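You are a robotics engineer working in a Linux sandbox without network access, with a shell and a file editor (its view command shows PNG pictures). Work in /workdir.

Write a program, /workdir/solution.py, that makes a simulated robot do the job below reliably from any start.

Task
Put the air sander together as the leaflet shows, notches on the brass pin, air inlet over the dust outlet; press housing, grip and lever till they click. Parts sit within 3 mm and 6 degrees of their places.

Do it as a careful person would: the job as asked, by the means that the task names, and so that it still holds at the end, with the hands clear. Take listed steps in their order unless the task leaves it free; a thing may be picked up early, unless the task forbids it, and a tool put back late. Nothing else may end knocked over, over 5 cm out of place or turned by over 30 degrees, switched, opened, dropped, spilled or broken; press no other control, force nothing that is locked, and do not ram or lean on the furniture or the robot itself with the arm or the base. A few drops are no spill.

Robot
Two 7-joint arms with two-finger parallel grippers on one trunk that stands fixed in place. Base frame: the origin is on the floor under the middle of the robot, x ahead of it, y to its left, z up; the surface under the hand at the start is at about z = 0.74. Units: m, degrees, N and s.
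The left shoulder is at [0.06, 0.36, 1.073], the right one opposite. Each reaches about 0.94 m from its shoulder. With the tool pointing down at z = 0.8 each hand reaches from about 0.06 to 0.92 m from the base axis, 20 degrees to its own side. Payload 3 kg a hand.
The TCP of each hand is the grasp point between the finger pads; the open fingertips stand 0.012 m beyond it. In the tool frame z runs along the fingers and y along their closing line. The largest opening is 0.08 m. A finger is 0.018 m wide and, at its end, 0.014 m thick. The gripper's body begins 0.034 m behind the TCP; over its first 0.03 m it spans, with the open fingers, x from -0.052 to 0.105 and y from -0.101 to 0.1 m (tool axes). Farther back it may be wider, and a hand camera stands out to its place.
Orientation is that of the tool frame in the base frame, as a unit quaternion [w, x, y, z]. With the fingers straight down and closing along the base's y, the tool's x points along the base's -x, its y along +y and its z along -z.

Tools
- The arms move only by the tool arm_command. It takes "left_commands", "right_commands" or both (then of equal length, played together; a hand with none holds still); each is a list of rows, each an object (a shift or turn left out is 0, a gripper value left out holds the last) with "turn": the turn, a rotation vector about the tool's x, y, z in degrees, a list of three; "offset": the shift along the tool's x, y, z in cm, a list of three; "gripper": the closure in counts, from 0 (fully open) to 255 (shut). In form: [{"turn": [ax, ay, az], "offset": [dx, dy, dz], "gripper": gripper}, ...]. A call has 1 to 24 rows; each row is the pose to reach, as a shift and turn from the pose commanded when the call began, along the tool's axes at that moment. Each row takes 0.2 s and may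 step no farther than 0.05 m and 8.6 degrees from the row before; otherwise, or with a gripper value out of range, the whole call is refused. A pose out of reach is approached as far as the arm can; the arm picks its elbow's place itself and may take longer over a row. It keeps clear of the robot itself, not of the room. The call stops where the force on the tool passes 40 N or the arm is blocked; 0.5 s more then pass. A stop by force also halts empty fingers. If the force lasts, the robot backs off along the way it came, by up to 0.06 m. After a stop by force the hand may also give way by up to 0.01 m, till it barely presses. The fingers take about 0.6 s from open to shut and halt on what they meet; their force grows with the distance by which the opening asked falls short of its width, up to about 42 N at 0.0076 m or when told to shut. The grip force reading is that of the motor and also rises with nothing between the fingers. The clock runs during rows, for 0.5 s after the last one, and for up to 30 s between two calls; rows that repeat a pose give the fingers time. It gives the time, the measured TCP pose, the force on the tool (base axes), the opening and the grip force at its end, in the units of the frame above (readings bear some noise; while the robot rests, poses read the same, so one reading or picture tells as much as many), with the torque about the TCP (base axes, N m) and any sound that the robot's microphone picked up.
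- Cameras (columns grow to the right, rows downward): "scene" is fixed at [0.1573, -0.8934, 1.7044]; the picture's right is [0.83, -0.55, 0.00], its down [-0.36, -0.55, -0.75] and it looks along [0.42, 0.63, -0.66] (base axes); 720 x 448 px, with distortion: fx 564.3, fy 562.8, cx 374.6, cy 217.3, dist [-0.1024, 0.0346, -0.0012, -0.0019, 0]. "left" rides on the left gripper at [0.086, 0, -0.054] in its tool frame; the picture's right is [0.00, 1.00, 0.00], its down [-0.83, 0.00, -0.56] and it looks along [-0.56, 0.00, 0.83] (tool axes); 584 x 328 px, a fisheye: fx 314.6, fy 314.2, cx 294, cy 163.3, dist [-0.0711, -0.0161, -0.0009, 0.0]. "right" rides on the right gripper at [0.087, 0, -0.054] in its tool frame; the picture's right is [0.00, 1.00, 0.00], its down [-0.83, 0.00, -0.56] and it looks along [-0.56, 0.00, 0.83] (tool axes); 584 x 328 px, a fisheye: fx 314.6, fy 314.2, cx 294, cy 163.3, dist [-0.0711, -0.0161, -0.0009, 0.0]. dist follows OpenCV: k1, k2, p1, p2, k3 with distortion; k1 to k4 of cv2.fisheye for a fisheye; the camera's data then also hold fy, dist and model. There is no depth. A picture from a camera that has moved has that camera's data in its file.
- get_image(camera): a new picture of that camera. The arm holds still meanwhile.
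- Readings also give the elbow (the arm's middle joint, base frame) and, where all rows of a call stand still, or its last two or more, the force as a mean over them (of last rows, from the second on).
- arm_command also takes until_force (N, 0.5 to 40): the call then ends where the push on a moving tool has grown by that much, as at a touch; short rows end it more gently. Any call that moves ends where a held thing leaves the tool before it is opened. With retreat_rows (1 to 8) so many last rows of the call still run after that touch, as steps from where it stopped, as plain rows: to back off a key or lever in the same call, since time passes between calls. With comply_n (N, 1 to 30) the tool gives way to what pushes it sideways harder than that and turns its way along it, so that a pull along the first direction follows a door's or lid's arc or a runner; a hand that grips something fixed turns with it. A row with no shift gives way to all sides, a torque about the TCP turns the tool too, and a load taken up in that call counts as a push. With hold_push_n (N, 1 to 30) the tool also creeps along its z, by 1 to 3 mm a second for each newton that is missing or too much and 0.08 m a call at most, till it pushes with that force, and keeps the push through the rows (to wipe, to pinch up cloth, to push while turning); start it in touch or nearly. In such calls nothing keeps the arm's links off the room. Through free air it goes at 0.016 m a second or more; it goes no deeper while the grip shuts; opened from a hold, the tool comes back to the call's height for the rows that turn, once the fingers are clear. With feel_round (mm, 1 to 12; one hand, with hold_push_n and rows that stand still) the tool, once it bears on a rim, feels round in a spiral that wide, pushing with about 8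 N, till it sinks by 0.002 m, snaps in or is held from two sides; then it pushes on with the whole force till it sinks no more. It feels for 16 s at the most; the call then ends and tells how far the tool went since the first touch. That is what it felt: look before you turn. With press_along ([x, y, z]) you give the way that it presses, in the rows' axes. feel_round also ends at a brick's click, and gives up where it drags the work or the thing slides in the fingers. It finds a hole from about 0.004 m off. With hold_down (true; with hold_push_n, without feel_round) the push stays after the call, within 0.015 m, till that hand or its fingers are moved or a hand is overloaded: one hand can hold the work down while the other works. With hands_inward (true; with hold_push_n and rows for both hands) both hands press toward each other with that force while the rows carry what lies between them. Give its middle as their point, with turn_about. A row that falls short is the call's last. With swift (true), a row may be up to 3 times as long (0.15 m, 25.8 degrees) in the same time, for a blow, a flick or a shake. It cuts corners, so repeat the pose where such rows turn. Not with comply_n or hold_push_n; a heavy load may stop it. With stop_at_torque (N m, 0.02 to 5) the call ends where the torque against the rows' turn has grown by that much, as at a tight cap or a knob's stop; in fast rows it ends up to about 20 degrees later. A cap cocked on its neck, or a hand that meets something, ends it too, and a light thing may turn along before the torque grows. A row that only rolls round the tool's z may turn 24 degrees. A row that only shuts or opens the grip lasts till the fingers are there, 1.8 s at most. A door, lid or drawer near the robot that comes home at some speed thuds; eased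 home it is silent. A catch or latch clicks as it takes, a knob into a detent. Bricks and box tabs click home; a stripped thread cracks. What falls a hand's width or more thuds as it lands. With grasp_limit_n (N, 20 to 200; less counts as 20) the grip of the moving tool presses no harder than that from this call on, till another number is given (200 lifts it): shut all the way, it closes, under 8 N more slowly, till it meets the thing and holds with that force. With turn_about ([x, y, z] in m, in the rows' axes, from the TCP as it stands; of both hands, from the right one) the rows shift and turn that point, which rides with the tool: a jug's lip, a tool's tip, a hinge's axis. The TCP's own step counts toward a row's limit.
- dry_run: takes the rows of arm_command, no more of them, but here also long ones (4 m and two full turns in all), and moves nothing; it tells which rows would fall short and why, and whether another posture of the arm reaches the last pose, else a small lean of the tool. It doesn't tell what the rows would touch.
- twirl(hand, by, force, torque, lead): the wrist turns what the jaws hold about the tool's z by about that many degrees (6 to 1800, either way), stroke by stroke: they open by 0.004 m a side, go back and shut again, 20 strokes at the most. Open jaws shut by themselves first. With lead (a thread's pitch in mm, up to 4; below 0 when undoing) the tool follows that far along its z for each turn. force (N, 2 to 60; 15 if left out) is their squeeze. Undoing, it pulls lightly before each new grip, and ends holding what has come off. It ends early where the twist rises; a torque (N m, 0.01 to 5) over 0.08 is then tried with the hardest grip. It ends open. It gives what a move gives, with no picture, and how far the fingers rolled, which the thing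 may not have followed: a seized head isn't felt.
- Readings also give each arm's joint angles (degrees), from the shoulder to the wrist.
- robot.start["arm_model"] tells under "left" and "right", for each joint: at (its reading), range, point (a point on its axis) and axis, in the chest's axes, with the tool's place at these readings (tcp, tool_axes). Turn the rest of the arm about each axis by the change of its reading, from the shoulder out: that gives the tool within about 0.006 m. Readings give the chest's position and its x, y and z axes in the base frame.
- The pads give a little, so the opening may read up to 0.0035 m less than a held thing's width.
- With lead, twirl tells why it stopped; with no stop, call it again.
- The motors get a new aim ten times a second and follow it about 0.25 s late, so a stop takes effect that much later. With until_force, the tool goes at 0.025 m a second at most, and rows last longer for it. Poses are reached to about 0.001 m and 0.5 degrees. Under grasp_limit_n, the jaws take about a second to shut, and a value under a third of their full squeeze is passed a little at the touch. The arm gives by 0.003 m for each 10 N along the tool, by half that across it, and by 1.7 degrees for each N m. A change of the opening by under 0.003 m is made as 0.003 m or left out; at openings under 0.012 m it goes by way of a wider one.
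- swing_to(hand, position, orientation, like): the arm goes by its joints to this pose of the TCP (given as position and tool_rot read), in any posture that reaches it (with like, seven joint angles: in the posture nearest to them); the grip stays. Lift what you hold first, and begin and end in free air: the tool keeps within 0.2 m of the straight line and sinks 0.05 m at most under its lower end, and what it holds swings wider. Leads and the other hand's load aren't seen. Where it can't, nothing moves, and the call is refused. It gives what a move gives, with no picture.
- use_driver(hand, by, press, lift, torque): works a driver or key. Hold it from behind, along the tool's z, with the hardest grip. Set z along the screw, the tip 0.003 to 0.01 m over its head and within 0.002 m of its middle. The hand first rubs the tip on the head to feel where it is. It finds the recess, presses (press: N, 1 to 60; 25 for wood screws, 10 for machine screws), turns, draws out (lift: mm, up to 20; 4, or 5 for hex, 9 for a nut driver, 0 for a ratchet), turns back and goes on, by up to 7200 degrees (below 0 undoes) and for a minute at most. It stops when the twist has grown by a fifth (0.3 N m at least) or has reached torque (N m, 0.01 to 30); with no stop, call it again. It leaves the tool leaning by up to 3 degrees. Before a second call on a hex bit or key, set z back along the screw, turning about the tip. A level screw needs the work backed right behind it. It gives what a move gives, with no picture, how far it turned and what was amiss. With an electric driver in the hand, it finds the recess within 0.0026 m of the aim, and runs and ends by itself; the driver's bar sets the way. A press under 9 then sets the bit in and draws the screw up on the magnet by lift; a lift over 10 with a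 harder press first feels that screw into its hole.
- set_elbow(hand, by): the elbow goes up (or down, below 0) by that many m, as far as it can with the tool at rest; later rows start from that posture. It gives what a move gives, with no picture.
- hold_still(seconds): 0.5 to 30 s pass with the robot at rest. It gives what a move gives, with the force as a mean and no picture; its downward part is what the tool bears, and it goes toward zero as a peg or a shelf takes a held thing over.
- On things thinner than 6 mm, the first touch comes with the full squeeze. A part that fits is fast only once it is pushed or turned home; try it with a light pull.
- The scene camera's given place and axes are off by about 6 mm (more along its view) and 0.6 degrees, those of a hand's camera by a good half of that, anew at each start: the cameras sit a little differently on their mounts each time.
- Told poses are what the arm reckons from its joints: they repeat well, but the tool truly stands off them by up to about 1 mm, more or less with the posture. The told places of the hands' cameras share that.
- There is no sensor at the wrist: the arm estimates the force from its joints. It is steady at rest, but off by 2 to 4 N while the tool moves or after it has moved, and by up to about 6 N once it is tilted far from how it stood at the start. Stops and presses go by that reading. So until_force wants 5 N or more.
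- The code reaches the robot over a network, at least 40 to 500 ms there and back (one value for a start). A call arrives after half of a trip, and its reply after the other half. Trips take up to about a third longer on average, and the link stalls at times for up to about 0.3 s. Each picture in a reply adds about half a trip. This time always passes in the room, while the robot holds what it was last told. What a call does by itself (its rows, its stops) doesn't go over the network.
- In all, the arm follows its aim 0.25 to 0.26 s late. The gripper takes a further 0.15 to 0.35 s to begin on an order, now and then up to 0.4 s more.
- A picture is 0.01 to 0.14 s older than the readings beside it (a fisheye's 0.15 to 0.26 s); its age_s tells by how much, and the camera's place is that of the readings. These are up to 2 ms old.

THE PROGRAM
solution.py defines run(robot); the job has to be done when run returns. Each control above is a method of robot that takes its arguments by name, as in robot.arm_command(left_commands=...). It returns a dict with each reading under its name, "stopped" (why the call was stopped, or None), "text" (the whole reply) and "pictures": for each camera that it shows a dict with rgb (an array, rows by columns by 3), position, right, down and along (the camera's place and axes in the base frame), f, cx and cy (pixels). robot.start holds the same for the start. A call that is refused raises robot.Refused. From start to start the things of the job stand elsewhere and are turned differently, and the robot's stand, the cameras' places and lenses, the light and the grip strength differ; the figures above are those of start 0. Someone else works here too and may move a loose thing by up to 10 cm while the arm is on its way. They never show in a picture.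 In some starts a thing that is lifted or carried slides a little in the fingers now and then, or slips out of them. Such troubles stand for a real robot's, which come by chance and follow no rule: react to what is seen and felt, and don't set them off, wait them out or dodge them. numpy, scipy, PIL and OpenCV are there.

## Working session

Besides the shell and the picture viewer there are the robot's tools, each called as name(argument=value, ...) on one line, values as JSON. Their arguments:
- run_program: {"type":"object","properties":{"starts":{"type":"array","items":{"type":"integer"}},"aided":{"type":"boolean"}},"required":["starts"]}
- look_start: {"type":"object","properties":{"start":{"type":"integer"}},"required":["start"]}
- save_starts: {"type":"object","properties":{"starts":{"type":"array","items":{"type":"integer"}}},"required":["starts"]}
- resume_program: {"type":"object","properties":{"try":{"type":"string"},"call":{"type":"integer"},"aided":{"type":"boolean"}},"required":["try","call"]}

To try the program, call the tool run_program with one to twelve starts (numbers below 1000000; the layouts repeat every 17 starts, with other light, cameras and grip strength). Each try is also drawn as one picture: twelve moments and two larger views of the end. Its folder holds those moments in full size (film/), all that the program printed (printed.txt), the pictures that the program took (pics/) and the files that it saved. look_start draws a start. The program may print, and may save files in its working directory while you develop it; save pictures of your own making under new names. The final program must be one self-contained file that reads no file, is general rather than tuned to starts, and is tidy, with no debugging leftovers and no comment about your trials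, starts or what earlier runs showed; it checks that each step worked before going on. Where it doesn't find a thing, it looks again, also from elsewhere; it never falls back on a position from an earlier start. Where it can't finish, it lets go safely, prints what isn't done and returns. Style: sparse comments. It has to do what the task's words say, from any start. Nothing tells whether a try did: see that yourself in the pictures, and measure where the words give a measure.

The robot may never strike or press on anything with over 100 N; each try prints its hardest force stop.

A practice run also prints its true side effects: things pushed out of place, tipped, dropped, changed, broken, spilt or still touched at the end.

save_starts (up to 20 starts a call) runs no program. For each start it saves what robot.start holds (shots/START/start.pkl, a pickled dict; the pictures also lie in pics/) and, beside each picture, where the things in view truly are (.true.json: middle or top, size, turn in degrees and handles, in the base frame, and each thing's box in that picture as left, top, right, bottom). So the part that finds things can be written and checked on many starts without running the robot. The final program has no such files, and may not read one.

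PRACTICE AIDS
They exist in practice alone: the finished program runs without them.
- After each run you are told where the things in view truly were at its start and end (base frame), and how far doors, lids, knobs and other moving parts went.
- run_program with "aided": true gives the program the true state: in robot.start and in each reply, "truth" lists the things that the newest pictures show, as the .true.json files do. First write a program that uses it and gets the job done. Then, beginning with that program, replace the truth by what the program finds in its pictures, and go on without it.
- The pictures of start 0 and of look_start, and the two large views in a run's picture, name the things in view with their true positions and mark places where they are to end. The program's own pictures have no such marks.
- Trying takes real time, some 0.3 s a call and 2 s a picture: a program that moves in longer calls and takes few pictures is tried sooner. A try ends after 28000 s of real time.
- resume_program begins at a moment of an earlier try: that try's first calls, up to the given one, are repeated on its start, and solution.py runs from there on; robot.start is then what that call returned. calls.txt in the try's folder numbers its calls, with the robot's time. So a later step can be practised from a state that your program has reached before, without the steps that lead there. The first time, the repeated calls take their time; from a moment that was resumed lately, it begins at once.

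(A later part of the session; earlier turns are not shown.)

```bash
cd /workdir/dev; sed -n 1,420p m7_job.py
```

```text
# ---------------------------------------------------------------- the bench and the hands on it

class Thing:
    """A loose part. One that is in doubt has to be seen from two sides before its pose counts."""

    def __init__(self, kind, pose, in_doubt=False, staged=False):
        self.kind = kind
        self.pose = pose
        self.in_doubt = in_doubt
        self.staged = staged
        self.put_off = 0

    @property
    def middle(self):
        return self.pose @ middle_of(self.kind)

    @property
    def askew(self):
        return askew(self.kind, self.pose)


class Load:
    """A part in the fingers."""

    def __init__(self, kind, held, grip):
        self.kind = kind
        self.held = self.first_held = held
        self.grip = grip
        self.width = grip.width
        self.steady = True
        self.marks = moved(held, vane_tip_edges(carry(inverse(held), place_of(MOUNT)))) if kind == 'vane' else None

    def learn(self, view):
        """Notes how the part looks in the fingers while it still rests where it was taken."""
        pose, share = fit(EDGES[self.kind], view.hand @ self.held, [view], (1.5, 1.5, 0, 0, 0, 2), (4, 3, 2))
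        if share > 0.6:
            self.held = self.first_held = inverse(view.hand) @ pose
        self.marks = learn_edges(view, partial(held_edges, self.kind), self.held)

    def follow(self, view):
        """Measures how the part has slid in the fingers since then."""
        sigma = {'vane': (1.5, 0.5, 0, 0, 0, 0), 'lever': (2, 0.2, 2, 0, 3, 0)}.get(self.kind, (2, 0.2, 2, 0.3, 2, 3))
        slide, share = fit(lambda eye: self.marks, self.held @ inverse(self.first_held), [view], sigma,
                           (11, 6, 4, 3, 2, 2), held=True)
        self.steady = share > 0.45 and np.linalg.norm(place_of(slide)) < 4 * MM and lean(slide) < 3.5
        if share > (0.8 if self.kind == 'vane' else 0.4):
            self.held = slide @ self.first_held
            if self.kind == 'vane' and abs(slide[0, 3]) > 1.8 * MM:
                raise Trouble('the vane has slid in the fingers')

    def solids(self, hand):
        return solids_of(self.kind, hand @ self.held)


class Bench:
    """Knows where everything is, and moves the hands about to look."""

    def __init__(self, robot):
        self.arms = [Arm(robot, side) for side in HANDS]
        self.loose = []
        self.base = None
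        self.stack = []
        self.stand = None
        self.furniture = np.zeros((0, 3))
        self.screens = []
        self.spots = np.zeros((0, 2))
        self.surveys = 0
        self.duds = []
        self.last_seen = None

    def stack_solids(self):
        return [solid for kind, seat in self.stack for solid in solids_of(kind, self.base @ seat)]

    def sander_solids(self):
        return [] if self.base is None else solids_of('base', self.base) + self.stack_solids()

    def loose_solids(self, without=()):
        return [solid for thing in self.loose if thing not in without for solid in solids_of(thing.kind, thing.pose)]

    def posts(self, level):
        """The shaft and the pin above a height in mm."""
        return [carry(self.base, np.maximum(post, (-1, -1, level * MM))) for post in (SHAFT, PIN)]

    def obstacles(self, without=()):
        things = [(thing.kind, thing.pose) for thing in self.loose if thing not in without]
        things += [('stand', self.stand), ('base', self.base), *((kind, self.base @ seat) for kind, seat in self.stack)]
        return np.vstack([self.furniture, *(carry(pose, SKINS[kind]) for kind, pose in things if pose is not None)])

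    def lookalikes(self, kind, without=()):
        """Solids that cover whatever might be taken for a part of this kind."""
        solids = self.screens + self.loose_solids(without)
        if kind == 'vane':
            return solids + [carry(self.base @ seat, block((-6, 6), (-1.5, 1.5), (22, 25)))
                             for other, seat in self.stack if other == kind]
        sander = self.sander_solids()
        return solids + {'plate': sander[2:], 'rotor': sander[2:], 'cylinder': sander, 'grip': sander[:2]}.get(kind, [])

    def missing(self, kind):
        return COUNTS[kind] - sum(thing.kind == kind for thing in self.loose) - sum(entry[0] == kind for entry in self.stack)

    def on_sander(self, pose):
        return self.base is not None and apart(pose, self.base) < 60 * MM

    def on_stand(self, thing):
        return self.stand is not None and np.all(np.abs((inverse(self.stand) @ thing.middle)[:2, 3]) < (101 * MM, 23.5 * MM))

    def pockets(self):
        return [] if self.stand is None else [self.stand @ pocket for pocket in POCKETS]

    def pocket_of(self, thing):
        upright = thing.kind == 'vane' and not thing.askew
        return next((pocket for pocket in self.pockets() if upright and apart(pocket, thing.pose) < 5 * MM), None)

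    def park(self, arm):
        if not arm.parked:
            self.cross(arm, RESTS[arm.side])

    def cross(self, arm, target):
        """Lifts the hand to cruising height and takes it over to the target, round the leaflet."""
        if arm.aim[2, 3] < CRUISE - MM:
            with suppress(FellShort):
                if arm.aim[2, 3] < TABLE + 0.08:
                    arm.move(arm.aim @ shift(z=40 * MM), 15)
            with suppress(FellShort):
                arm.move(raised(arm.aim, (CRUISE - arm.aim[2, 3]) / MM))
        target = raised(target, max(0.0, CRUISE - target[2, 3]) / MM)
        if min(clearance(pose, 80, self.furniture) for pose in arm.line(target, 30)) < 20:
            nearest = min(arm.aim[0, 3], target[0, 3], 0.72) - 0.1
            for end in (arm.aim, target):
                arm.swing(shift(nearest - end[0, 3]) @ end)
        arm.swing(target)

    def travel(self, arm, target, opening=None):
        for other in self.arms:
            if other is not arm:
                self.park(other)
        try:
            if apart(arm.aim, target) > 12 * MM or angle_between(arm.aim, target) > 12:
                self.cross(arm, target)
            arm.move(target, 10 if target[2, 3] < min(CRUISE, arm.aim[2, 3]) else 25, opening)
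        except Dropped:
            raise
        except Trouble:
            arm.snags.append(target)
            raise

    def views_of(self, place, height, arms=None, tried=None, distance=0):
        """Takes pictures of a place from about this height, each from another side; yields (arm, view)."""
        tried = [] if tried is None else tried

        def ease(option):
            arm, yaw, back, pose = option
            if any(angle_between(pose, old) < 50 for old in tried):
                return math.inf
            opposite = bool(tried) and angle_between(pose, tried[-1]) > 125
            return arm.strain(pose) + abs(back - distance) / 25 + abs(wrap(yaw)) / 90 + 2 * arm.parked + opposite

        def sight(option):
            return crowding(clearance(option[3], 80, points) - 10) + 4 * self.screened(place, option[3])

        ahead = 0.68 * (height + 54) - 86
        options = [(arm, yaw, back, shift(*place) @ turn(yaw) @ shift(-(ahead + back) * MM, 0, height * MM))
                   for arm in arms or self.arms for yaw in range(0, 360, 30) for back in (0, 50, 100)]
        while True:
            points = self.obstacles()
            option, _ = cheapest(options, ease, sight)
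            if option is None:
                return
            arm, _, _, pose = option
            tried.append(pose)
            self.travel(arm, pose, None if arm.load else 80)
            yield arm, arm.look()

    def screened(self, place, hand):
        """Whether the sander stands between the hand's camera and a place beside it."""
        if self.base is None or apart(shift(*place), self.base) < 30 * MM:
            return False
        x, y, z = carry(inverse(self.base), np.linspace(place, place_of(hand @ MOUNT), 30)).T / MM
        return bool(np.any((np.hypot(x, y) < 45) & (z > 25) & (z < 110)))

    def survey(self):
        """Looks over the whole bench and notes where everything is; each time from slightly other places."""
        views, again = [], self.surveys
        self.surveys += 1
        for arm, spots in zip(self.arms[::-1], (((0.62, -0.28), (0.38, -0.25)),
                                                ((0.38, 0.28), (0.38, 0.0), (0.62, 0.0), (0.62, 0.3)))):
            for x, y in spots:
                self.travel(arm, shift(x - 0.04 * math.sin(again), y + 0.06 * math.sin(2 * again), TABLE + 0.3), 80)
                views.append(arm.look())
        self.update(*views)
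        self.map_bench(views)
        return views

    def map_bench(self, views):
        self.furniture, self.screens, self.spots = furniture(views, self.sander_solids() + self.loose_solids())

    def letdowns(self, pose):
        """How often a part was looked for in vain at this place."""
        return sum(apart(pose, dud) < 15 * MM for dud in self.duds)

    def move_stand(self, pose):
        for thing in filter(self.on_stand, self.loose):
            thing.pose = pose @ inverse(self.stand) @ thing.pose
        self.stand = pose

    def update_stand(self, view):
        """Brings the stand's pose up to date with a view, and notes the vanes that it shows in the pockets."""
        pose, trust = find_stand(view, self.stand, self.sander_solids())
        if pose is None:
            return
        if self.stand is None or trust > 0.6 or apart(pose, self.stand) > 15 * MM:
            self.move_stand(pose)
        for pocket in POCKETS:
            vane = Thing('vane', self.stand @ pocket)
            known = any(apart(thing.middle, vane.pose) < 8 * MM for thing in self.loose)
            if not known and self.missing('vane') > 0 and pocket_fill(view, pose @ pocket) > 0.7 and self.letdowns(vane.pose) < 2:
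                self.loose.append(vane)

    def update(self, *views):
        """Brings the places of the base, the stand and the loose parts up to date with these views."""
        found = merge([sighting for view in views for sighting in detect(view)])
        for _, pose, trust in [sighting for sighting in found if sighting[0] == 'base'][:1]:
            if self.base is None or (apart(pose, self.base) > 8 * MM and trust > 0.3):
                self.base = pose
        for kind, pose, trust in found:
            if kind == 'base' or trust < 0.27 or self.on_sander(pose) or self.letdowns(pose) > 1:
                continue
            seen = Thing(kind, pose, in_doubt=bool(self.stack) and kind in TWO_FACED)
            known = sorted((thing for thing in self.loose if thing.kind == kind), key=lambda thing: apart(thing.pose, pose))
            if known and apart(known[0].middle, seen.middle) < (25 if known[0].askew else 8) * MM:
                continue
            gone = [thing for thing in known if apart(thing.pose, pose) < 0.15 and any(self.vacated(view, thing) for view in views)]
            if self.missing(kind) > 0 and not gone:
                self.loose.append(seen)
            elif gone or (COUNTS[kind] == 1 and known and trust > 0.6 and len(views) == 1):
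                thing = (gone or known)[0]
                thing.pose, thing.in_doubt = pose, thing.in_doubt or thing.askew
        for view in sorted(views, key=lambda view: -find_stand(view)[1]) if len(views) > 1 else views:
            self.update_stand(view)

    def vacated(self, view, thing):
        hidden = self.sander_solids() + self.loose_solids([other for other in self.loose if other.kind == thing.kind])
        pixels = view.project(carry(thing.pose, ring(1, HEIGHTS[thing.kind])))
        return (not thing.askew and in_mask(view.unhidden(hidden, view.clear), pixels).all()
                and settle(thing.kind, thing.pose, view)[1] < 0.45)

    def confirm(self, thing, view):
        """Refines the pose of a part that rests in the usual way, a vane in its pocket; tells whether it does."""
        pocket = self.pocket_of(thing)
        if thing.askew or (thing.kind == 'vane' and pocket is None):
            return False
        pose, share = settle(thing.kind, thing.pose if pocket is None else pocket, view, 6 if pocket is None else 4, True)
        if share < 0.7 or (pocket is not None and not pocket_fill(view, pocket) > 0.6):
            return False
        thing.pose = pose
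        if thing.kind in ('plate', 'cylinder'):
            notched, plainness = find_notch(view, pose, HEIGHTS[thing.kind])
            return plainness > 0.15 and angle_between(notched, pose) < 6
        return True

    def relocate(self, thing, views):
        """Finds from two views how a part lies; tells whether it is there."""
        kind = thing.kind
        others = [other for other in self.loose if other is not thing]
        for pocket in self.pockets() if kind == 'vane' else ():
            if (apart(pocket, thing.middle) < 30 * MM and all(apart(pocket, other.middle) > 8 * MM for other in others)
                    and all(pocket_fill(view, pocket) > 0.8 and settle(kind, pocket, view)[1] > 0.7 for view in views)):
                thing.pose = pocket
                return True
        pose, share = locate(kind, place_of(thing.middle), views, self.lookalikes(kind, (thing,)))
        if share < 0.7:
            return False
        if kind in REVERSIBLE and pose[2, 2] < 0:
            pose = pose @ turned_over(kind)
        gap = (lowest(kind, pose) - TABLE) / MM - 6 * self.on_stand(Thing(kind, pose))
        if gap > 70 and not self.on_sander(pose):
            return False
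        thing.pose = raised(pose, -gap if abs(gap) < 4 else 0)
        return True

    def inspect(self, thing):
        """Looks closely at a part till its pose is certain; tells whether it is there."""
        kind, middle, views = thing.kind, thing.middle, []
        if self.on_sander(middle):
            looks = self.views_of(place_of(middle), 100, distance=100 * (COLOURS[kind] not in ('red', 'teal')))
        else:
            looks = self.views_of(np.array([*middle[:2, 3], TABLE]), 115 + HEIGHTS[kind])
        for _, view in itertools.islice(looks, 3):
            views.append(view)
            self.update(view)
            if apart(thing.middle, middle) > 45 * MM:
                return self.inspect(thing)
            certain = not thing.in_doubt and self.confirm(thing, view)
            if not certain and len(views) > 1:
                if self.relocate(thing, views[-2:]):
                    certain = kind == 'vane' or thing.askew or self.on_sander(thing.pose) or self.confirm(thing, view)
                elif self.vacated(view, thing):
                    break
                else:
                    certain = len(views) > 2 and self.confirm(thing, view)
            if certain:
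                thing.in_doubt = False
                return True
        self.loose.remove(thing)
        self.duds.append(middle)
        return False

    def follow_hunches(self, kind, views):
        """Looks closely wherever these views show the colour of a missing part; tells whether it was found."""
        spots = [shift(*spot) for spot in hunches(kind, views, self.lookalikes(kind), self.last_seen, self.base)]
        spots = sorted(spots, key=self.letdowns)[:3] + [self.base @ STEPS[len(self.stack)].seat @ shift(z=25 * MM)]
        for spot in spots:
            if self.missing(kind) > 0 and self.letdowns(spot) < 2:
                self.loose.append(Thing(kind, spot @ turn(0, 0, 90) @ inverse(middle_of(kind)), in_doubt=True))
                self.inspect(self.loose[-1])
        return self.missing(kind) <= 0

    def search(self, kind):
        """Looks for a missing part from high up: first round where it was last seen, then all over the bench."""
        views = []
        for _, view in itertools.islice(self.views_of(np.array([*self.last_seen[:2], TABLE]), 290), 3):
            views.append(view)
            self.update(view)
            if self.missing(kind) <= 0:
                return
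        for _ in range(2):
            if self.follow_hunches(kind, views):
                return
            views = views + self.survey()
        self.follow_hunches(kind, views)

    def find(self, kind):
        """A part of this kind with its pose made certain; one that has strayed comes first."""
        for _ in range(6):
            if self.missing(kind) > 0:
                self.search(kind)
            choices = [thing for thing in self.loose if thing.kind == kind]
            if not choices:
                break
            thing = min(choices, key=lambda thing: (not self.on_sander(thing.pose), thing.put_off, not thing.staged,
                                                    self.pocket_of(thing) is not None, thing.pose[0, 3] - 0.2 * thing.pose[1, 3]))
            self.last_seen = place_of(thing.middle)
            if self.inspect(thing):
                return thing
        raise Missing(f'no {kind} can be found')

    def calibrate(self, arm):
        """Finds how the camera sits on the hand, and the bench's height, from views all round the base."""
        views, poses = [], []
        middle = shift(*place_of(self.base)) @ turn(easy_yaw(arm.side, raised(self.base, 130)))
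        for yaw, ahead, up, pitch in ((0, 0, 210, 0), (-120, 0, 135, 0), (-60, 0, 135, 0), (-40, -40, 150, -25),
                                      (0, 0, 135, 0), (40, 30, 150, 20), (60, -40, 150, -25), (120, 0, 135, 0)):
            pose = middle @ turn(yaw) @ shift(ahead * MM, 0, up * MM) @ turn(0, pitch)
            if reaches(arm.side, pose) and clearance(pose, 80, self.obstacles()) > 15:
                if views:
                    arm.swing(pose)
                self.travel(arm, pose)
                views.append(arm.look())
                guess = sweep(views[-1], bare_base_edges, self.base, 12, step=2)
                found, share = fit(bare_base_edges, guess, views[-1:], (5, 5, 5, 1, 1, 0))
                if share < 0.5:
                    raise Trouble('the base is not where it was')
                poses.append(found)
        if len(views) < 4:
            raise Trouble('there is no room to look at the base')
        yaws = range(0, 360, 3)
        yaw = yaws[np.argmax([sum(contrast(view, pointer_edges, pose @ turn(yaw))[0] for view, pose in zip(views, poses))
                              for yaw in yaws])]
        base, share = calibrate_camera(views, [pose @ turn(yaw) for pose in poses], self.base @ turn(yaw))
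        if share < 0.7:
            arm.mounting[:] = 0
            raise Trouble('the views of the base do not agree')
        arm.set_height_error(base[2, 3] - TABLE)
        self.base = on_table('base', base[:2, 3], heading(base))

    def locate_base(self, view, hidden=()):
        """Refines the base's pose from a view; tells whether it is about where it was thought to be."""
        hidden = [*hidden, *self.stack_solids()]
        for span in (0, 9):
            guess = sweep(view, base_edges, self.base, span, step=1.5, hidden=hidden)
            pose, share = fit(base_edges, guess, [view], (3, 3, 0, 0, 0, 1), (6, 3, 2), hidden)
            if share > 0.7:
                self.base = pose
                return True
        return False

    def find_base(self, arm):
        """Looks for the base from above and from several sides, after it has moved."""
        for _, view in self.views_of(place_of(self.base), 250, [arm]):
            hidden = arm.load.solids(view.hand) if arm.load else []
            for _, pose, _ in merge(detect(view, ('base',), hidden))[:1]:
                self.base = pose
                if self.locate_base(view, hidden) and contrast(view, outlet_edges, self.base, hidden=hidden)[0] > 0.6:
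                    return
        raise Trouble('the base cannot be found')


# ---------------------------------------------------------------- the job

class Job(Bench):
    def __init__(self, robot):
        super().__init__(robot)
        self.brought = False
        self.jams = 0
        self.drawn = 0.0

    def best_grip(self, thing, grips, step=None, without=(), sequel=lambda grip: 0):
        """The easiest of these grips, as (arm, grip with its whole cost), or None; a step's seat has to be in reach too."""
        points = self.obstacles((thing, *without))
        points = points[np.linalg.norm(points[:, :2] - thing.pose[:2, 3], axis=1) < 0.3]
        snug = step is None or thing.kind == 'vane' or self.on_sander(thing.pose)

        def reach(option):
            arm, grip = option
            return arm.strain(thing.pose @ grip.pick) if headroom(thing.pose @ grip.pick, grip.opening) > 0 else math.inf

        def room(option):
            (arm, grip), hand = option, thing.pose @ option[1].pick
```

```bash
cd /workdir/dev; sed -n 420,819p m7_job.py; cat m8_run.py chaos.py
```

```text
            (arm, grip), hand = option, thing.pose @ option[1].pick
            return crowding(min(clearance(hand, grip.opening, points, grip.width if snug else None), arm.wrist_gap(hand, points)))

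        def onward(option):
            arm, grip = option
            if step is None:
                return misfit(thing.kind, grip)
            placing = self.base @ step.seat @ turn(grip.twirl) @ inverse(grip.held)
            return arm.strain(placing) + crowding(clearance(placing, 80, self.furniture))

        option, cost = cheapest(itertools.product(self.arms, grips), lambda option: option[1].cost + 1.5 * option[0].parked,
                                reach, onward, room, lambda option: sequel(option[1]))
        return option and (option[0], option[1]._replace(cost=cost))

    def way_to_take(self, thing, step, without=()):
        """The arm and grip that bring a part nearer to its seat, or None."""
        if thing.askew:
            return self.best_grip(thing, pinches(thing.kind, thing.pose), without=without, sequel=partial(righting_cost, thing.kind))
        return self.best_grip(thing, grips_to_fit(step, self.pocket_of(thing) is not None), step, without)

    def make_way(self, thing, step):
        """Moves what is in the way of a part, or else the part, to where the hand has room."""
        shifting = list(pinches(thing.kind, thing.pose))
        others = sorted((other for other in self.loose if other is not thing and not self.on_stand(other)),
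                        key=lambda other: apart(other.pose, thing.pose) - HEIGHTS[other.kind] * MM)[:3]
        way = self.best_grip(thing, shifting)
        if way is None:
            thing.put_off += 1
            for count, other in itertools.product((1, 3), others):
                without = (other, *others[1:count])
                if self.best_grip(thing, shifting, without=without):
                    break
            else:
                if thing.put_off > 1:
                    self.survey()
                raise Trouble(f'the {thing.kind} cannot be reached')
            if not self.inspect(other):
                return
            thing = other
            way = self.best_grip(thing, pinches(thing.kind, thing.pose))
            if way is None:
                raise Trouble(f'the {thing.kind} cannot be moved out of the way')
        self.pick(thing, *way)
        self.put_aside(way[0])

    def hardship(self, stand, step):
        """How hard the vanes on the stand would be to take if it stood in this pose."""
        present, total = self.stand, 0.0
        self.move_stand(stand)
        for thing in filter(self.on_stand, self.loose):
            way = self.way_to_take(thing, step)
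            total += min(way[1].cost, 40) if way else 40 if self.best_grip(thing, vane_pinches()) else 80
        self.move_stand(present)
        return total

    def draw_stand(self, step):
        """Slides the vane stand a little toward the robot if that gives the hand room; tells whether it did."""
        toward = -math.copysign(1, self.stand[0, 1])
        beside = self.loose_solids(list(filter(self.on_stand, self.loose))) + self.sander_solids()
        x, y, _ = carry(inverse(self.stand), np.vstack([self.furniture, *beside])).T / MM
        room = min([32 - self.drawn, *(toward * y[(np.abs(x) < 108) & (toward * y > 0)] - 28)])
        distance = min([0, *np.arange(room, 6, -6)],
                       key=lambda mm: self.hardship(self.stand @ shift(0, toward * mm * MM), step) + 10 * (mm > 0) + mm / 10)
        stand = Thing('stand', self.stand)
        way = self.best_grip(stand, stand_pinches())
        if not distance or way is None:
            return False
        arm, grip = way
        held = self.grasp(stand, arm, grip)
        self.drawn += distance
        arm.glide(shift(*stand.pose[:3, 1] * toward * distance * MM) @ arm.aim, 3, until_force=15)
        pose = arm.pose @ held
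        self.move_stand(on_table('stand', pose[:2, 3], heading(pose)))
        arm.set_opening(grip.opening)
        arm.move(arm.aim @ shift(z=55 * MM), 10)
        return True

    def grasp(self, thing, arm, grip):
        """Closes the fingers on a thing after a last look at it; gives its pose in the hand."""
        kind = thing.kind
        self.travel(arm, thing.pose @ grip.pick @ shift(z=55 * MM), grip.opening)
        view = arm.look()
        if thing.askew or not self.on_sander(thing.pose):
            pose, share = settle(kind, thing.pose, view, 6 if kind == 'vane' else 3)
            if share < 0.6 or apart(pose, thing.pose) > 7 * MM:
                arm.snags.append(arm.aim)
                thing.in_doubt = True
                raise Trouble(f'the {kind} is not where it was')
            thing.pose = pose if self.pocket_of(thing) is None else vane_foot(pose, view)
        hand = thing.pose @ grip.pick
        # For a vane that lies flat the fingertips go down till they touch.
        flat = kind == 'vane' and abs(grip.pick[1, 2]) > 0.7
        arm.snags.append(hand)
        arm.move(hand @ shift(z=26 * MM), 10)
        arm.home_in(hand @ shift(z=20 * MM), (0.4, 0.4))
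        if arm.lower(hand @ shift(z=-2.5 * MM * flat), 1.0 if flat else 2.5, 7, hand[:3, 2]) > (4.5 if flat else 1.5):
            raise Trouble(f'the hand met something on its way to the {kind}')
        held = inverse(arm.pose) @ hand @ grip.held
        held[1, 3] = grip.held[1, 3]
        self.close_on(arm, kind, grip)
        arm.snags.pop()
        return held

    def close_on(self, arm, kind, grip):
        # The palm grip is soft, so it gets only a light squeeze.
        arm.set_opening(54 if kind == 'grip' else 0)
        if abs(arm.opening / MM - grip.width) > {'vane': 1.2, 'grip': 4.0}.get(kind, 3.0):
            arm.set_opening(grip.opening)
            raise Trouble(f'the fingers missed the {kind}')
        for each in self.arms:
            each.clicked = False

    def pick(self, thing, arm, grip):
        arm.load = Load(thing.kind, self.grasp(thing, arm, grip), grip)
        if thing in self.loose:
            self.loose.remove(thing)
        if thing.kind != 'vane' and not thing.askew:
            arm.load.learn(arm.look())
        arm.move(raised(arm.aim, 60) if self.on_sander(thing.pose) else arm.aim @ shift(z=40 * MM), 6)

    def let_go(self, arm, play=12):
        load, arm.load = arm.load, None
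        arm.set_opening(load.width + play)
        arm.move(arm.aim @ shift(z=55 * MM), 10)

    def put_aside(self, arm):
        """Sets what the hand holds down on open mat, where it is easy to take again."""
        kind, held, points = arm.load.kind, arm.load.held, self.obstacles()
        step = next(step for step in STEPS[len(self.stack):] if step.kind == kind)
        rest = setting_down(kind, held, arm.load.width + 24)
        radius = np.linalg.norm(carry(rest, SKINS[kind])[:, :2], axis=1).max()
        tall = points[points[:, 2] > TABLE + 40 * MM]

        def site(spot):
            room = (np.linalg.norm(points[:, :2] - spot, axis=1).min() - radius) / MM
            far = np.linalg.norm(tall[:, :2] - spot, axis=1).min() / MM
            outlying = (max(0, np.linalg.norm(spot - SHOULDERS[arm.side][:2]) - 0.65) + max(0, 0.42 - spot[0])
                        + max(0, abs(spot[1]) - 0.45))
            return (max(0, 200 - far) / 15 + max(0, 80 - room) / 15 + np.linalg.norm(spot - arm.aim[:2, 3]) / 0.1 + 30 * outlying
                    if room > 30 else math.inf)

        def lying(hand):
            pose = hand @ held
            if slant(kind, pose) < 15 and kind != 'vane':
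                pose = on_table(kind, pose[:2, 3], heading(pose @ turned_over(kind) if pose[2, 2] < 0 else pose))
            return Thing(kind, pose, in_doubt=kind in TWO_FACED, staged=True)

        options = [(cost, shift(*spot) @ turn(yaw) @ rest @ inverse(held))
                   for spot, cost in itertools.islice(by_cost(self.spots, site), 60) for yaw in range(0, 360, 45)]
        ranked = by_cost(options, lambda option: option[0],
                         lambda option: max(arm.strain(option[1]), arm.strain(option[1] @ shift(z=55 * MM))),
                         lambda option: crowding(min(clearance(option[1], 80, points), arm.wrist_gap(option[1], points)) - 10))
        hands = [hand for (_, hand), _ in itertools.islice(ranked, 10)]
        if not hands:
            raise Trouble(f'there is no room to put the {kind} down')
        hand = next((hand for hand in hands if self.way_to_take(lying(hand), step)), hands[0])
        self.travel(arm, raised(hand, 15))
        arm.lower(raised(hand, -5), 1.0, 6)
        self.loose.append(lying(hand))
        self.let_go(arm, 24)

    def hand_over(self, giver, step):
        """Passes a part in mid-air to the other hand, which takes it the right way up; gives that hand and its grip."""
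        taker, load = next(arm for arm in self.arms if arm is not giver), giver.load

        def meeting(grip):
            hands = {giver: inverse(load.held), taker: grip.pick}
            return cheapest(meeting_poses(*(hands[arm] for arm in self.arms)),
                            lambda pose: sum((lean(pose @ hand) / 60) ** 4 for hand in hands.values()),
                            lambda pose: sum(arm.strain(pose @ hand) for arm, hand in hands.items()),
                            lambda pose: sum(arm.strain(pose @ hand @ shift(z=0.11)) for arm, hand in hands.items()))

        def onward(grip):
            return taker.strain(self.base @ step.seat @ turn(grip.twirl) @ inverse(grip.held)) if load.kind == 'vane' else 0

        grip, _ = way_to_pass(load.kind, load.grip, onward, lambda grip: meeting(grip)[1] / 4)
        if grip is None:
            raise Trouble(f'the {load.kind} cannot be passed on')
        self.travel(giver, meeting(grip)[0] @ inverse(load.held))
        hand = giver.pose @ load.held @ grip.pick
        self.cross(taker, hand @ shift(z=110 * MM))
        leaving = taker
        try:
            taker.move(hand @ shift(z=100 * MM), 15, grip.opening)
            taker.snags.append(hand)
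            taker.move(hand @ shift(z=40 * MM), 15)
            taker.home_in(hand @ shift(z=30 * MM), (0.4, 0.4))
            if taker.lower(hand, 1.5, 7, hand[:3, 2]) > 2:
                raise Trouble(f'the hands met in passing the {load.kind}')
            held = frame(grip.held[:3, :3], place_of(inverse(taker.pose) @ hand @ grip.held))
            held[1, 3] = grip.held[1, 3]
            self.close_on(taker, load.kind, grip)
            taker.snags.pop()
            taker.load, giver.load, leaving = Load(load.kind, held, grip), None, giver
            giver.set_opening(load.width + 10)
        finally:
            leaving.move(leaving.aim @ shift(z=110 * MM), 10)
        return taker, grip

    def aim_point(self, arm, step, twirl):
        """Where the held part has to go, from a view taken just above the sander."""
        load = arm.load
        # A lever that points at the camera hides what is below it.
        asides = (70, -70, 70, -70) if step.kind == 'lever' and load.held[0, 0] > 0 else (0, 0, 50, -50)
        for aside in asides:
            above = raised(self.base @ step.seat @ turn(twirl) @ inverse(load.held), step.entry + 45) @ shift(0, aside * MM)
            if not reaches(arm.side, above) or clearance(above, 80, self.furniture) < 2:
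                continue
            self.travel(arm, above)
            view = arm.look()
            load.follow(view)
            hidden = load.solids(view.hand)
            if not self.locate_base(view, hidden):
                self.find_base(arm)
            elif step.kind not in CARRIERS or self.refit(CARRIERS[step.kind], view, hidden):
                return self.seat_of(step) @ turn(twirl)
        raise Trouble(f'the seat of the {step.name} is out of sight or out of reach')

    def index_of(self, kind):
        return next(index for index, step in enumerate(STEPS) if step.kind == kind)

    def seat_of(self, step):
        if step.kind not in CARRIERS:
            return self.base @ step.seat
        index = self.index_of(CARRIERS[step.kind])
        return self.base @ self.stack[index][1] @ inverse(STEPS[index].seat) @ step.seat

    def refit(self, kind, view, hidden=()):
        """Measures a fitted part anew; tells whether it could be seen."""
        index = self.index_of(kind)
        hidden = [*hidden, *(self.posts(75) if kind == 'rotor' else ())]
        pose, share = fit(EDGES[kind], self.base @ self.stack[index][1], [view], (1, 1, 0, 0, 0, 3), (4, 3, 2), hidden)
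        if share > 0.5:
            self.stack[index] = (kind, inverse(self.base) @ pose)
        return share > 0.5

    def align_rotor(self, arm):
        """Turns the rotor back to its place by the held vane, which is engaged in it."""
        index = self.index_of('rotor')
        yaw = heading(self.stack[index][1])
        if abs(yaw) > 3:
            arm.glide(self.base @ turn(-yaw) @ inverse(self.base) @ arm.aim, 1, until_force=10)
            self.stack[index] = ('rotor', STEPS[index].seat)

    def insert(self, arm, step, twirl):
        """Lowers the held part onto its seat; where it catches, aims anew a little to the side."""
        if step.kind == 'vane':
            tolerance, force, offsets = (0.5, 0.12), 7, [(0, 0), (0.3, 0), (0.9, 0.35), (-0.6, -0.35)]
        else:
            tolerance, force, offsets = (0.25, 0.25), 13, [(0, 0), (0, 0), (0.7, 0), (-0.7, 0), (0, 0.7), (0, -0.7)]
        for x, y in offsets:
            hand = self.aim_point(arm, step, twirl) @ turn(-twirl) @ shift(x * MM, y * MM) @ turn(twirl) @ inverse(arm.load.held)
            if apart(arm.aim, hand) > 20 * MM:
                arm.move(raised(hand, step.entry + 45), 20)
            arm.move(raised(hand, step.entry + 9), 10)
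            arm.home_in(raised(hand, step.entry + 2), tolerance)
            left = arm.lower(raised(hand, step.release), 1.0 if step.entry < 30 else 1.5, force) + step.release
            if left < (step.release + 3 if step.kind == 'vane' else max(step.proud, step.release + 2.5)):
                if step.kind == 'vane':
                    self.align_rotor(arm)
                return self.let_go(arm)
            arm.move(raised(arm.aim, step.entry + 6 - left), 4)
            if not arm.load.steady:
                break
        raise Trouble(f'the {step.name} does not go on')

    def on_axis(self, step, view):
        """The pose in which a view shows this step's part on its seat or above it, or None."""
        if step.kind == 'vane':
            self.refit('rotor', view)
            return self.seat_of(step) if in_slot(view, self.seat_of(step), self.posts(75)) else None
        shape, seat = partial(fitted_edges, step.kind, not self.stack), self.seat_of(step)
        yaws = {'rotor': range(-36, 36, 6), 'housing': range(-20, 21, 5)}.get(step.kind, (0,))
        shifts = np.mgrid[-1:2, -1:2, 0:step.entry + 3].reshape(3, -1).T * MM
        hidden = [] if step.kind in PRESSED else self.posts(min(PIN_TOP, step.seat[2, 3] / MM + HEIGHTS[step.kind]))
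        scores = np.array([contrast(view, shape, seat @ turn(yaw), shifts, hidden) for yaw in yaws])
        which, where = np.unravel_index((scores - 0.05 * (shifts[:, 2] > 2 * MM)).argmax(), scores.shape)
        tilt = 0.5 if shifts[where, 2] < 3 * MM else 4
        pose, share = fit(shape, shift(*shifts[where]) @ seat @ turn(yaws[which]), [view], (0.6, 0.6, 3, tilt, tilt, 3),
                          (6, 4, 3, 2), hidden)
        return pose if share > 0.62 else None

    def examine(self, step):
        """The pose of this step's part if it is on the sander, from up to three views."""
        near = [arm for arm in self.arms if apart(arm.aim, self.seat_of(step)) < 30 * MM and lean(arm.aim) < 10
                and 60 * MM < arm.aim[2, 3] - self.seat_of(step)[2, 3] < 0.14]
        others = self.views_of(place_of(self.seat_of(step)), 90 + HEIGHTS[step.kind], tried=[arm.aim for arm in near])
        for arm, view in itertools.islice(itertools.chain(((arm, arm.look()) for arm in near), others), 3):
            if not self.locate_base(view):
                self.find_base(arm)
            elif (pose := self.on_axis(step, view)) is not None:
                return pose
        return None

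    def is_on(self, step, pose):
        off = inverse(self.seat_of(step)) @ pose
        turned = abs(heading(off)) > 3 and step.kind in ('rotor', 'housing')
        return off[2, 3] < (step.proud + (step.kind in PRESSED)) * MM and not turned

    def press(self, step):
        """Presses a part home with the fingertips; on the bearing they straddle the shaft."""
        top = shift(*carry(self.seat_of(step), UP * (HEIGHTS[step.kind] + 12) * MM))
        options = [(arm, top @ turn(yaw)) for arm in self.arms for yaw in (heading(arm.aim), *range(0, 360, 45))]
        arm, top = min(options, key=lambda option: option[0].strain(option[1]) + 2 * option[0].parked
                       + angle_between(option[0].aim, option[1]) / 45 + crowding(clearance(option[1], 12, self.furniture)))
        self.travel(arm, raised(top, 25), 13 if step.kind == 'bearing' else 0)

        def clicked():
            return any(each.clicked for each in self.arms)

        left = arm.lower(raised(top, -4), 1.5, 6) - 4
        for force in (30,) if step.kind == 'bearing' else (18, 28, 36):
            if left < step.proud + 2 and not (clicked() and left < 1.5):
                left = arm.lower(raised(top, -15), 1.0, force) - 15
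        arm.move(raised(top, 45), 10)
        self.jams += left > 2.2 and step.kind != 'bearing'
        if left > 2.2 or not (clicked() or step.kind == 'bearing'):
            raise Trouble(f'the {step.name} has not gone home')

    def advance(self, step):
        """Does the next thing that this step needs; tells whether its part is now fitted."""
        pose = self.examine(step) if self.brought else None
        self.brought = pose is not None
        if self.brought and self.jams > 1:
            self.jams = 0
            self.make_way(Thing(step.kind, pose), step)
            return False
        if self.brought and self.is_on(step, pose):
            if step.kind in PRESSED:
                self.press(step)
            self.stack.append((step.kind, step.seat))
            return True
        thing = Thing(step.kind, pose) if self.brought else self.find(step.kind)
        way = self.way_to_take(thing, step)
        if step.kind == 'vane' and (way is None or way[1].cost > 15) and self.on_stand(thing) and self.draw_stand(step):
            return False
        if way is None:
            self.make_way(thing, step)
            return False
        arm, grip = way
        self.pick(thing, arm, grip)
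        if thing.askew:
            if not rights_itself(step.kind, grip):
                arm, grip = self.hand_over(arm, step)
            if step.kind != 'vane':
                self.put_aside(arm)
                return False
        self.brought, self.last_seen = True, place_of(self.base)
        self.insert(arm, step, grip.twirl)
        return False

    def prepare(self):
        views = self.survey()
        if self.base is None:
            raise Trouble('the base cannot be found')
        for arm in self.arms:
            if not arm.mounting.any():
                self.calibrate(arm)
        self.last_seen = place_of(self.base)
        self.map_bench(views)
        return True

    def empty_hands(self):
        for arm in self.arms:
            if arm.load:
                self.put_aside(arm)

    def persist(self, action, tries):
        """Repeats an action, from whatever state the last try left, until it tells that it is done."""
        self.brought, self.jams, self.duds, searched = False, 0, [], False
        for _ in range(tries):
            try:
                self.empty_hands()
                if action():
                    return
            except Missing:
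                if searched:
                    raise
                self.brought, self.last_seen, self.duds, searched = True, place_of(self.base), [], True
            except Dropped as trouble:
                print(trouble)
                self.brought, self.last_seen = True, trouble.place
            except Trouble as trouble:
                print(trouble)
        raise Trouble('it has not worked after many tries')

    def work(self):
        self.persist(self.prepare, 4)
        for step in STEPS:
            self.persist(partial(self.advance, step), 20)

    def withdraw(self):
        """Sets down whatever is held and takes the hands clear."""
        for action in (self.empty_hands, *(partial(self.park, arm) for arm in self.arms)):
            for _ in range(2):
                try:
                    action()
                    break
                except Trouble as trouble:
                    print(trouble)


def run(robot):
    job = Job(robot)
    try:
        job.work()
    except (Trouble, robot.Refused) as trouble:
        print(trouble)
    job.withdraw()
    undone = [step.name for step in STEPS[len(job.stack):]]
    print('not fitted: ' + ', '.join(undone) if undone else 'the sander is assembled')

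# ---- drop tests: the fingers are opened on purpose on the way
ODDS={'lever':.75,'housing':.6,'grip':.6,'cylinder':.5,'rotor':.5,'plate':.25,'bearing':.4,'vane':.15}
DROPS={}
_swing=Arm.swing
def swing(self,target):
    job=JOB[0]
    if 'rng' not in DROPS: DROPS['rng']=np.random.default_rng(int(abs(job.arms[0].mounting[0])*1e9)%100000+SEED) if job.arms[0].mounting.any() else None
    rng=DROPS['rng']
    if rng is None: DROPS.pop('rng')
    n=len(job.stack)
    if self.load and 'aim_point' in DEPTH and DROPS.get(n,0)<2 and apart(self.aim,target)>.03 and rng.random()<ODDS[self.load.kind]:
        DROPS[n]=DROPS.get(n,0)+1
        poses=self.line(target,25);k=int(rng.integers(0,len(poses)));load=self.load;self.load=None
        a=max(0,k-3)
        if a: _swing(self,poses[a-1])
        rows=[]
        for i,pose in enumerate(poses[a:k+4]):
            step=DOWN@inverse(self.aim)@pose@DOWN
            rows.append({'offset':(100*place_of(step)).tolist(),'turn':Rotation.from_matrix(step[:3,:3]).as_rotvec(degrees=True).tolist()})
            if a+i>=k-1: rows[-1]['gripper']=int(255*(1-min(80,load.width+14)/80))
        self.took(self.robot.arm_command(**{self.side+'_commands':rows}),poses[a:k+4][-1])
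        self.set_opening(min(80,load.width+14))
        note('CHAOS drop',load.kind,show(poses[k]));print('test drop:',load.kind)
        raise Dropped(load.kind,place_of(self.pose))
    _swing(self,target)
Arm.swing=swing
```

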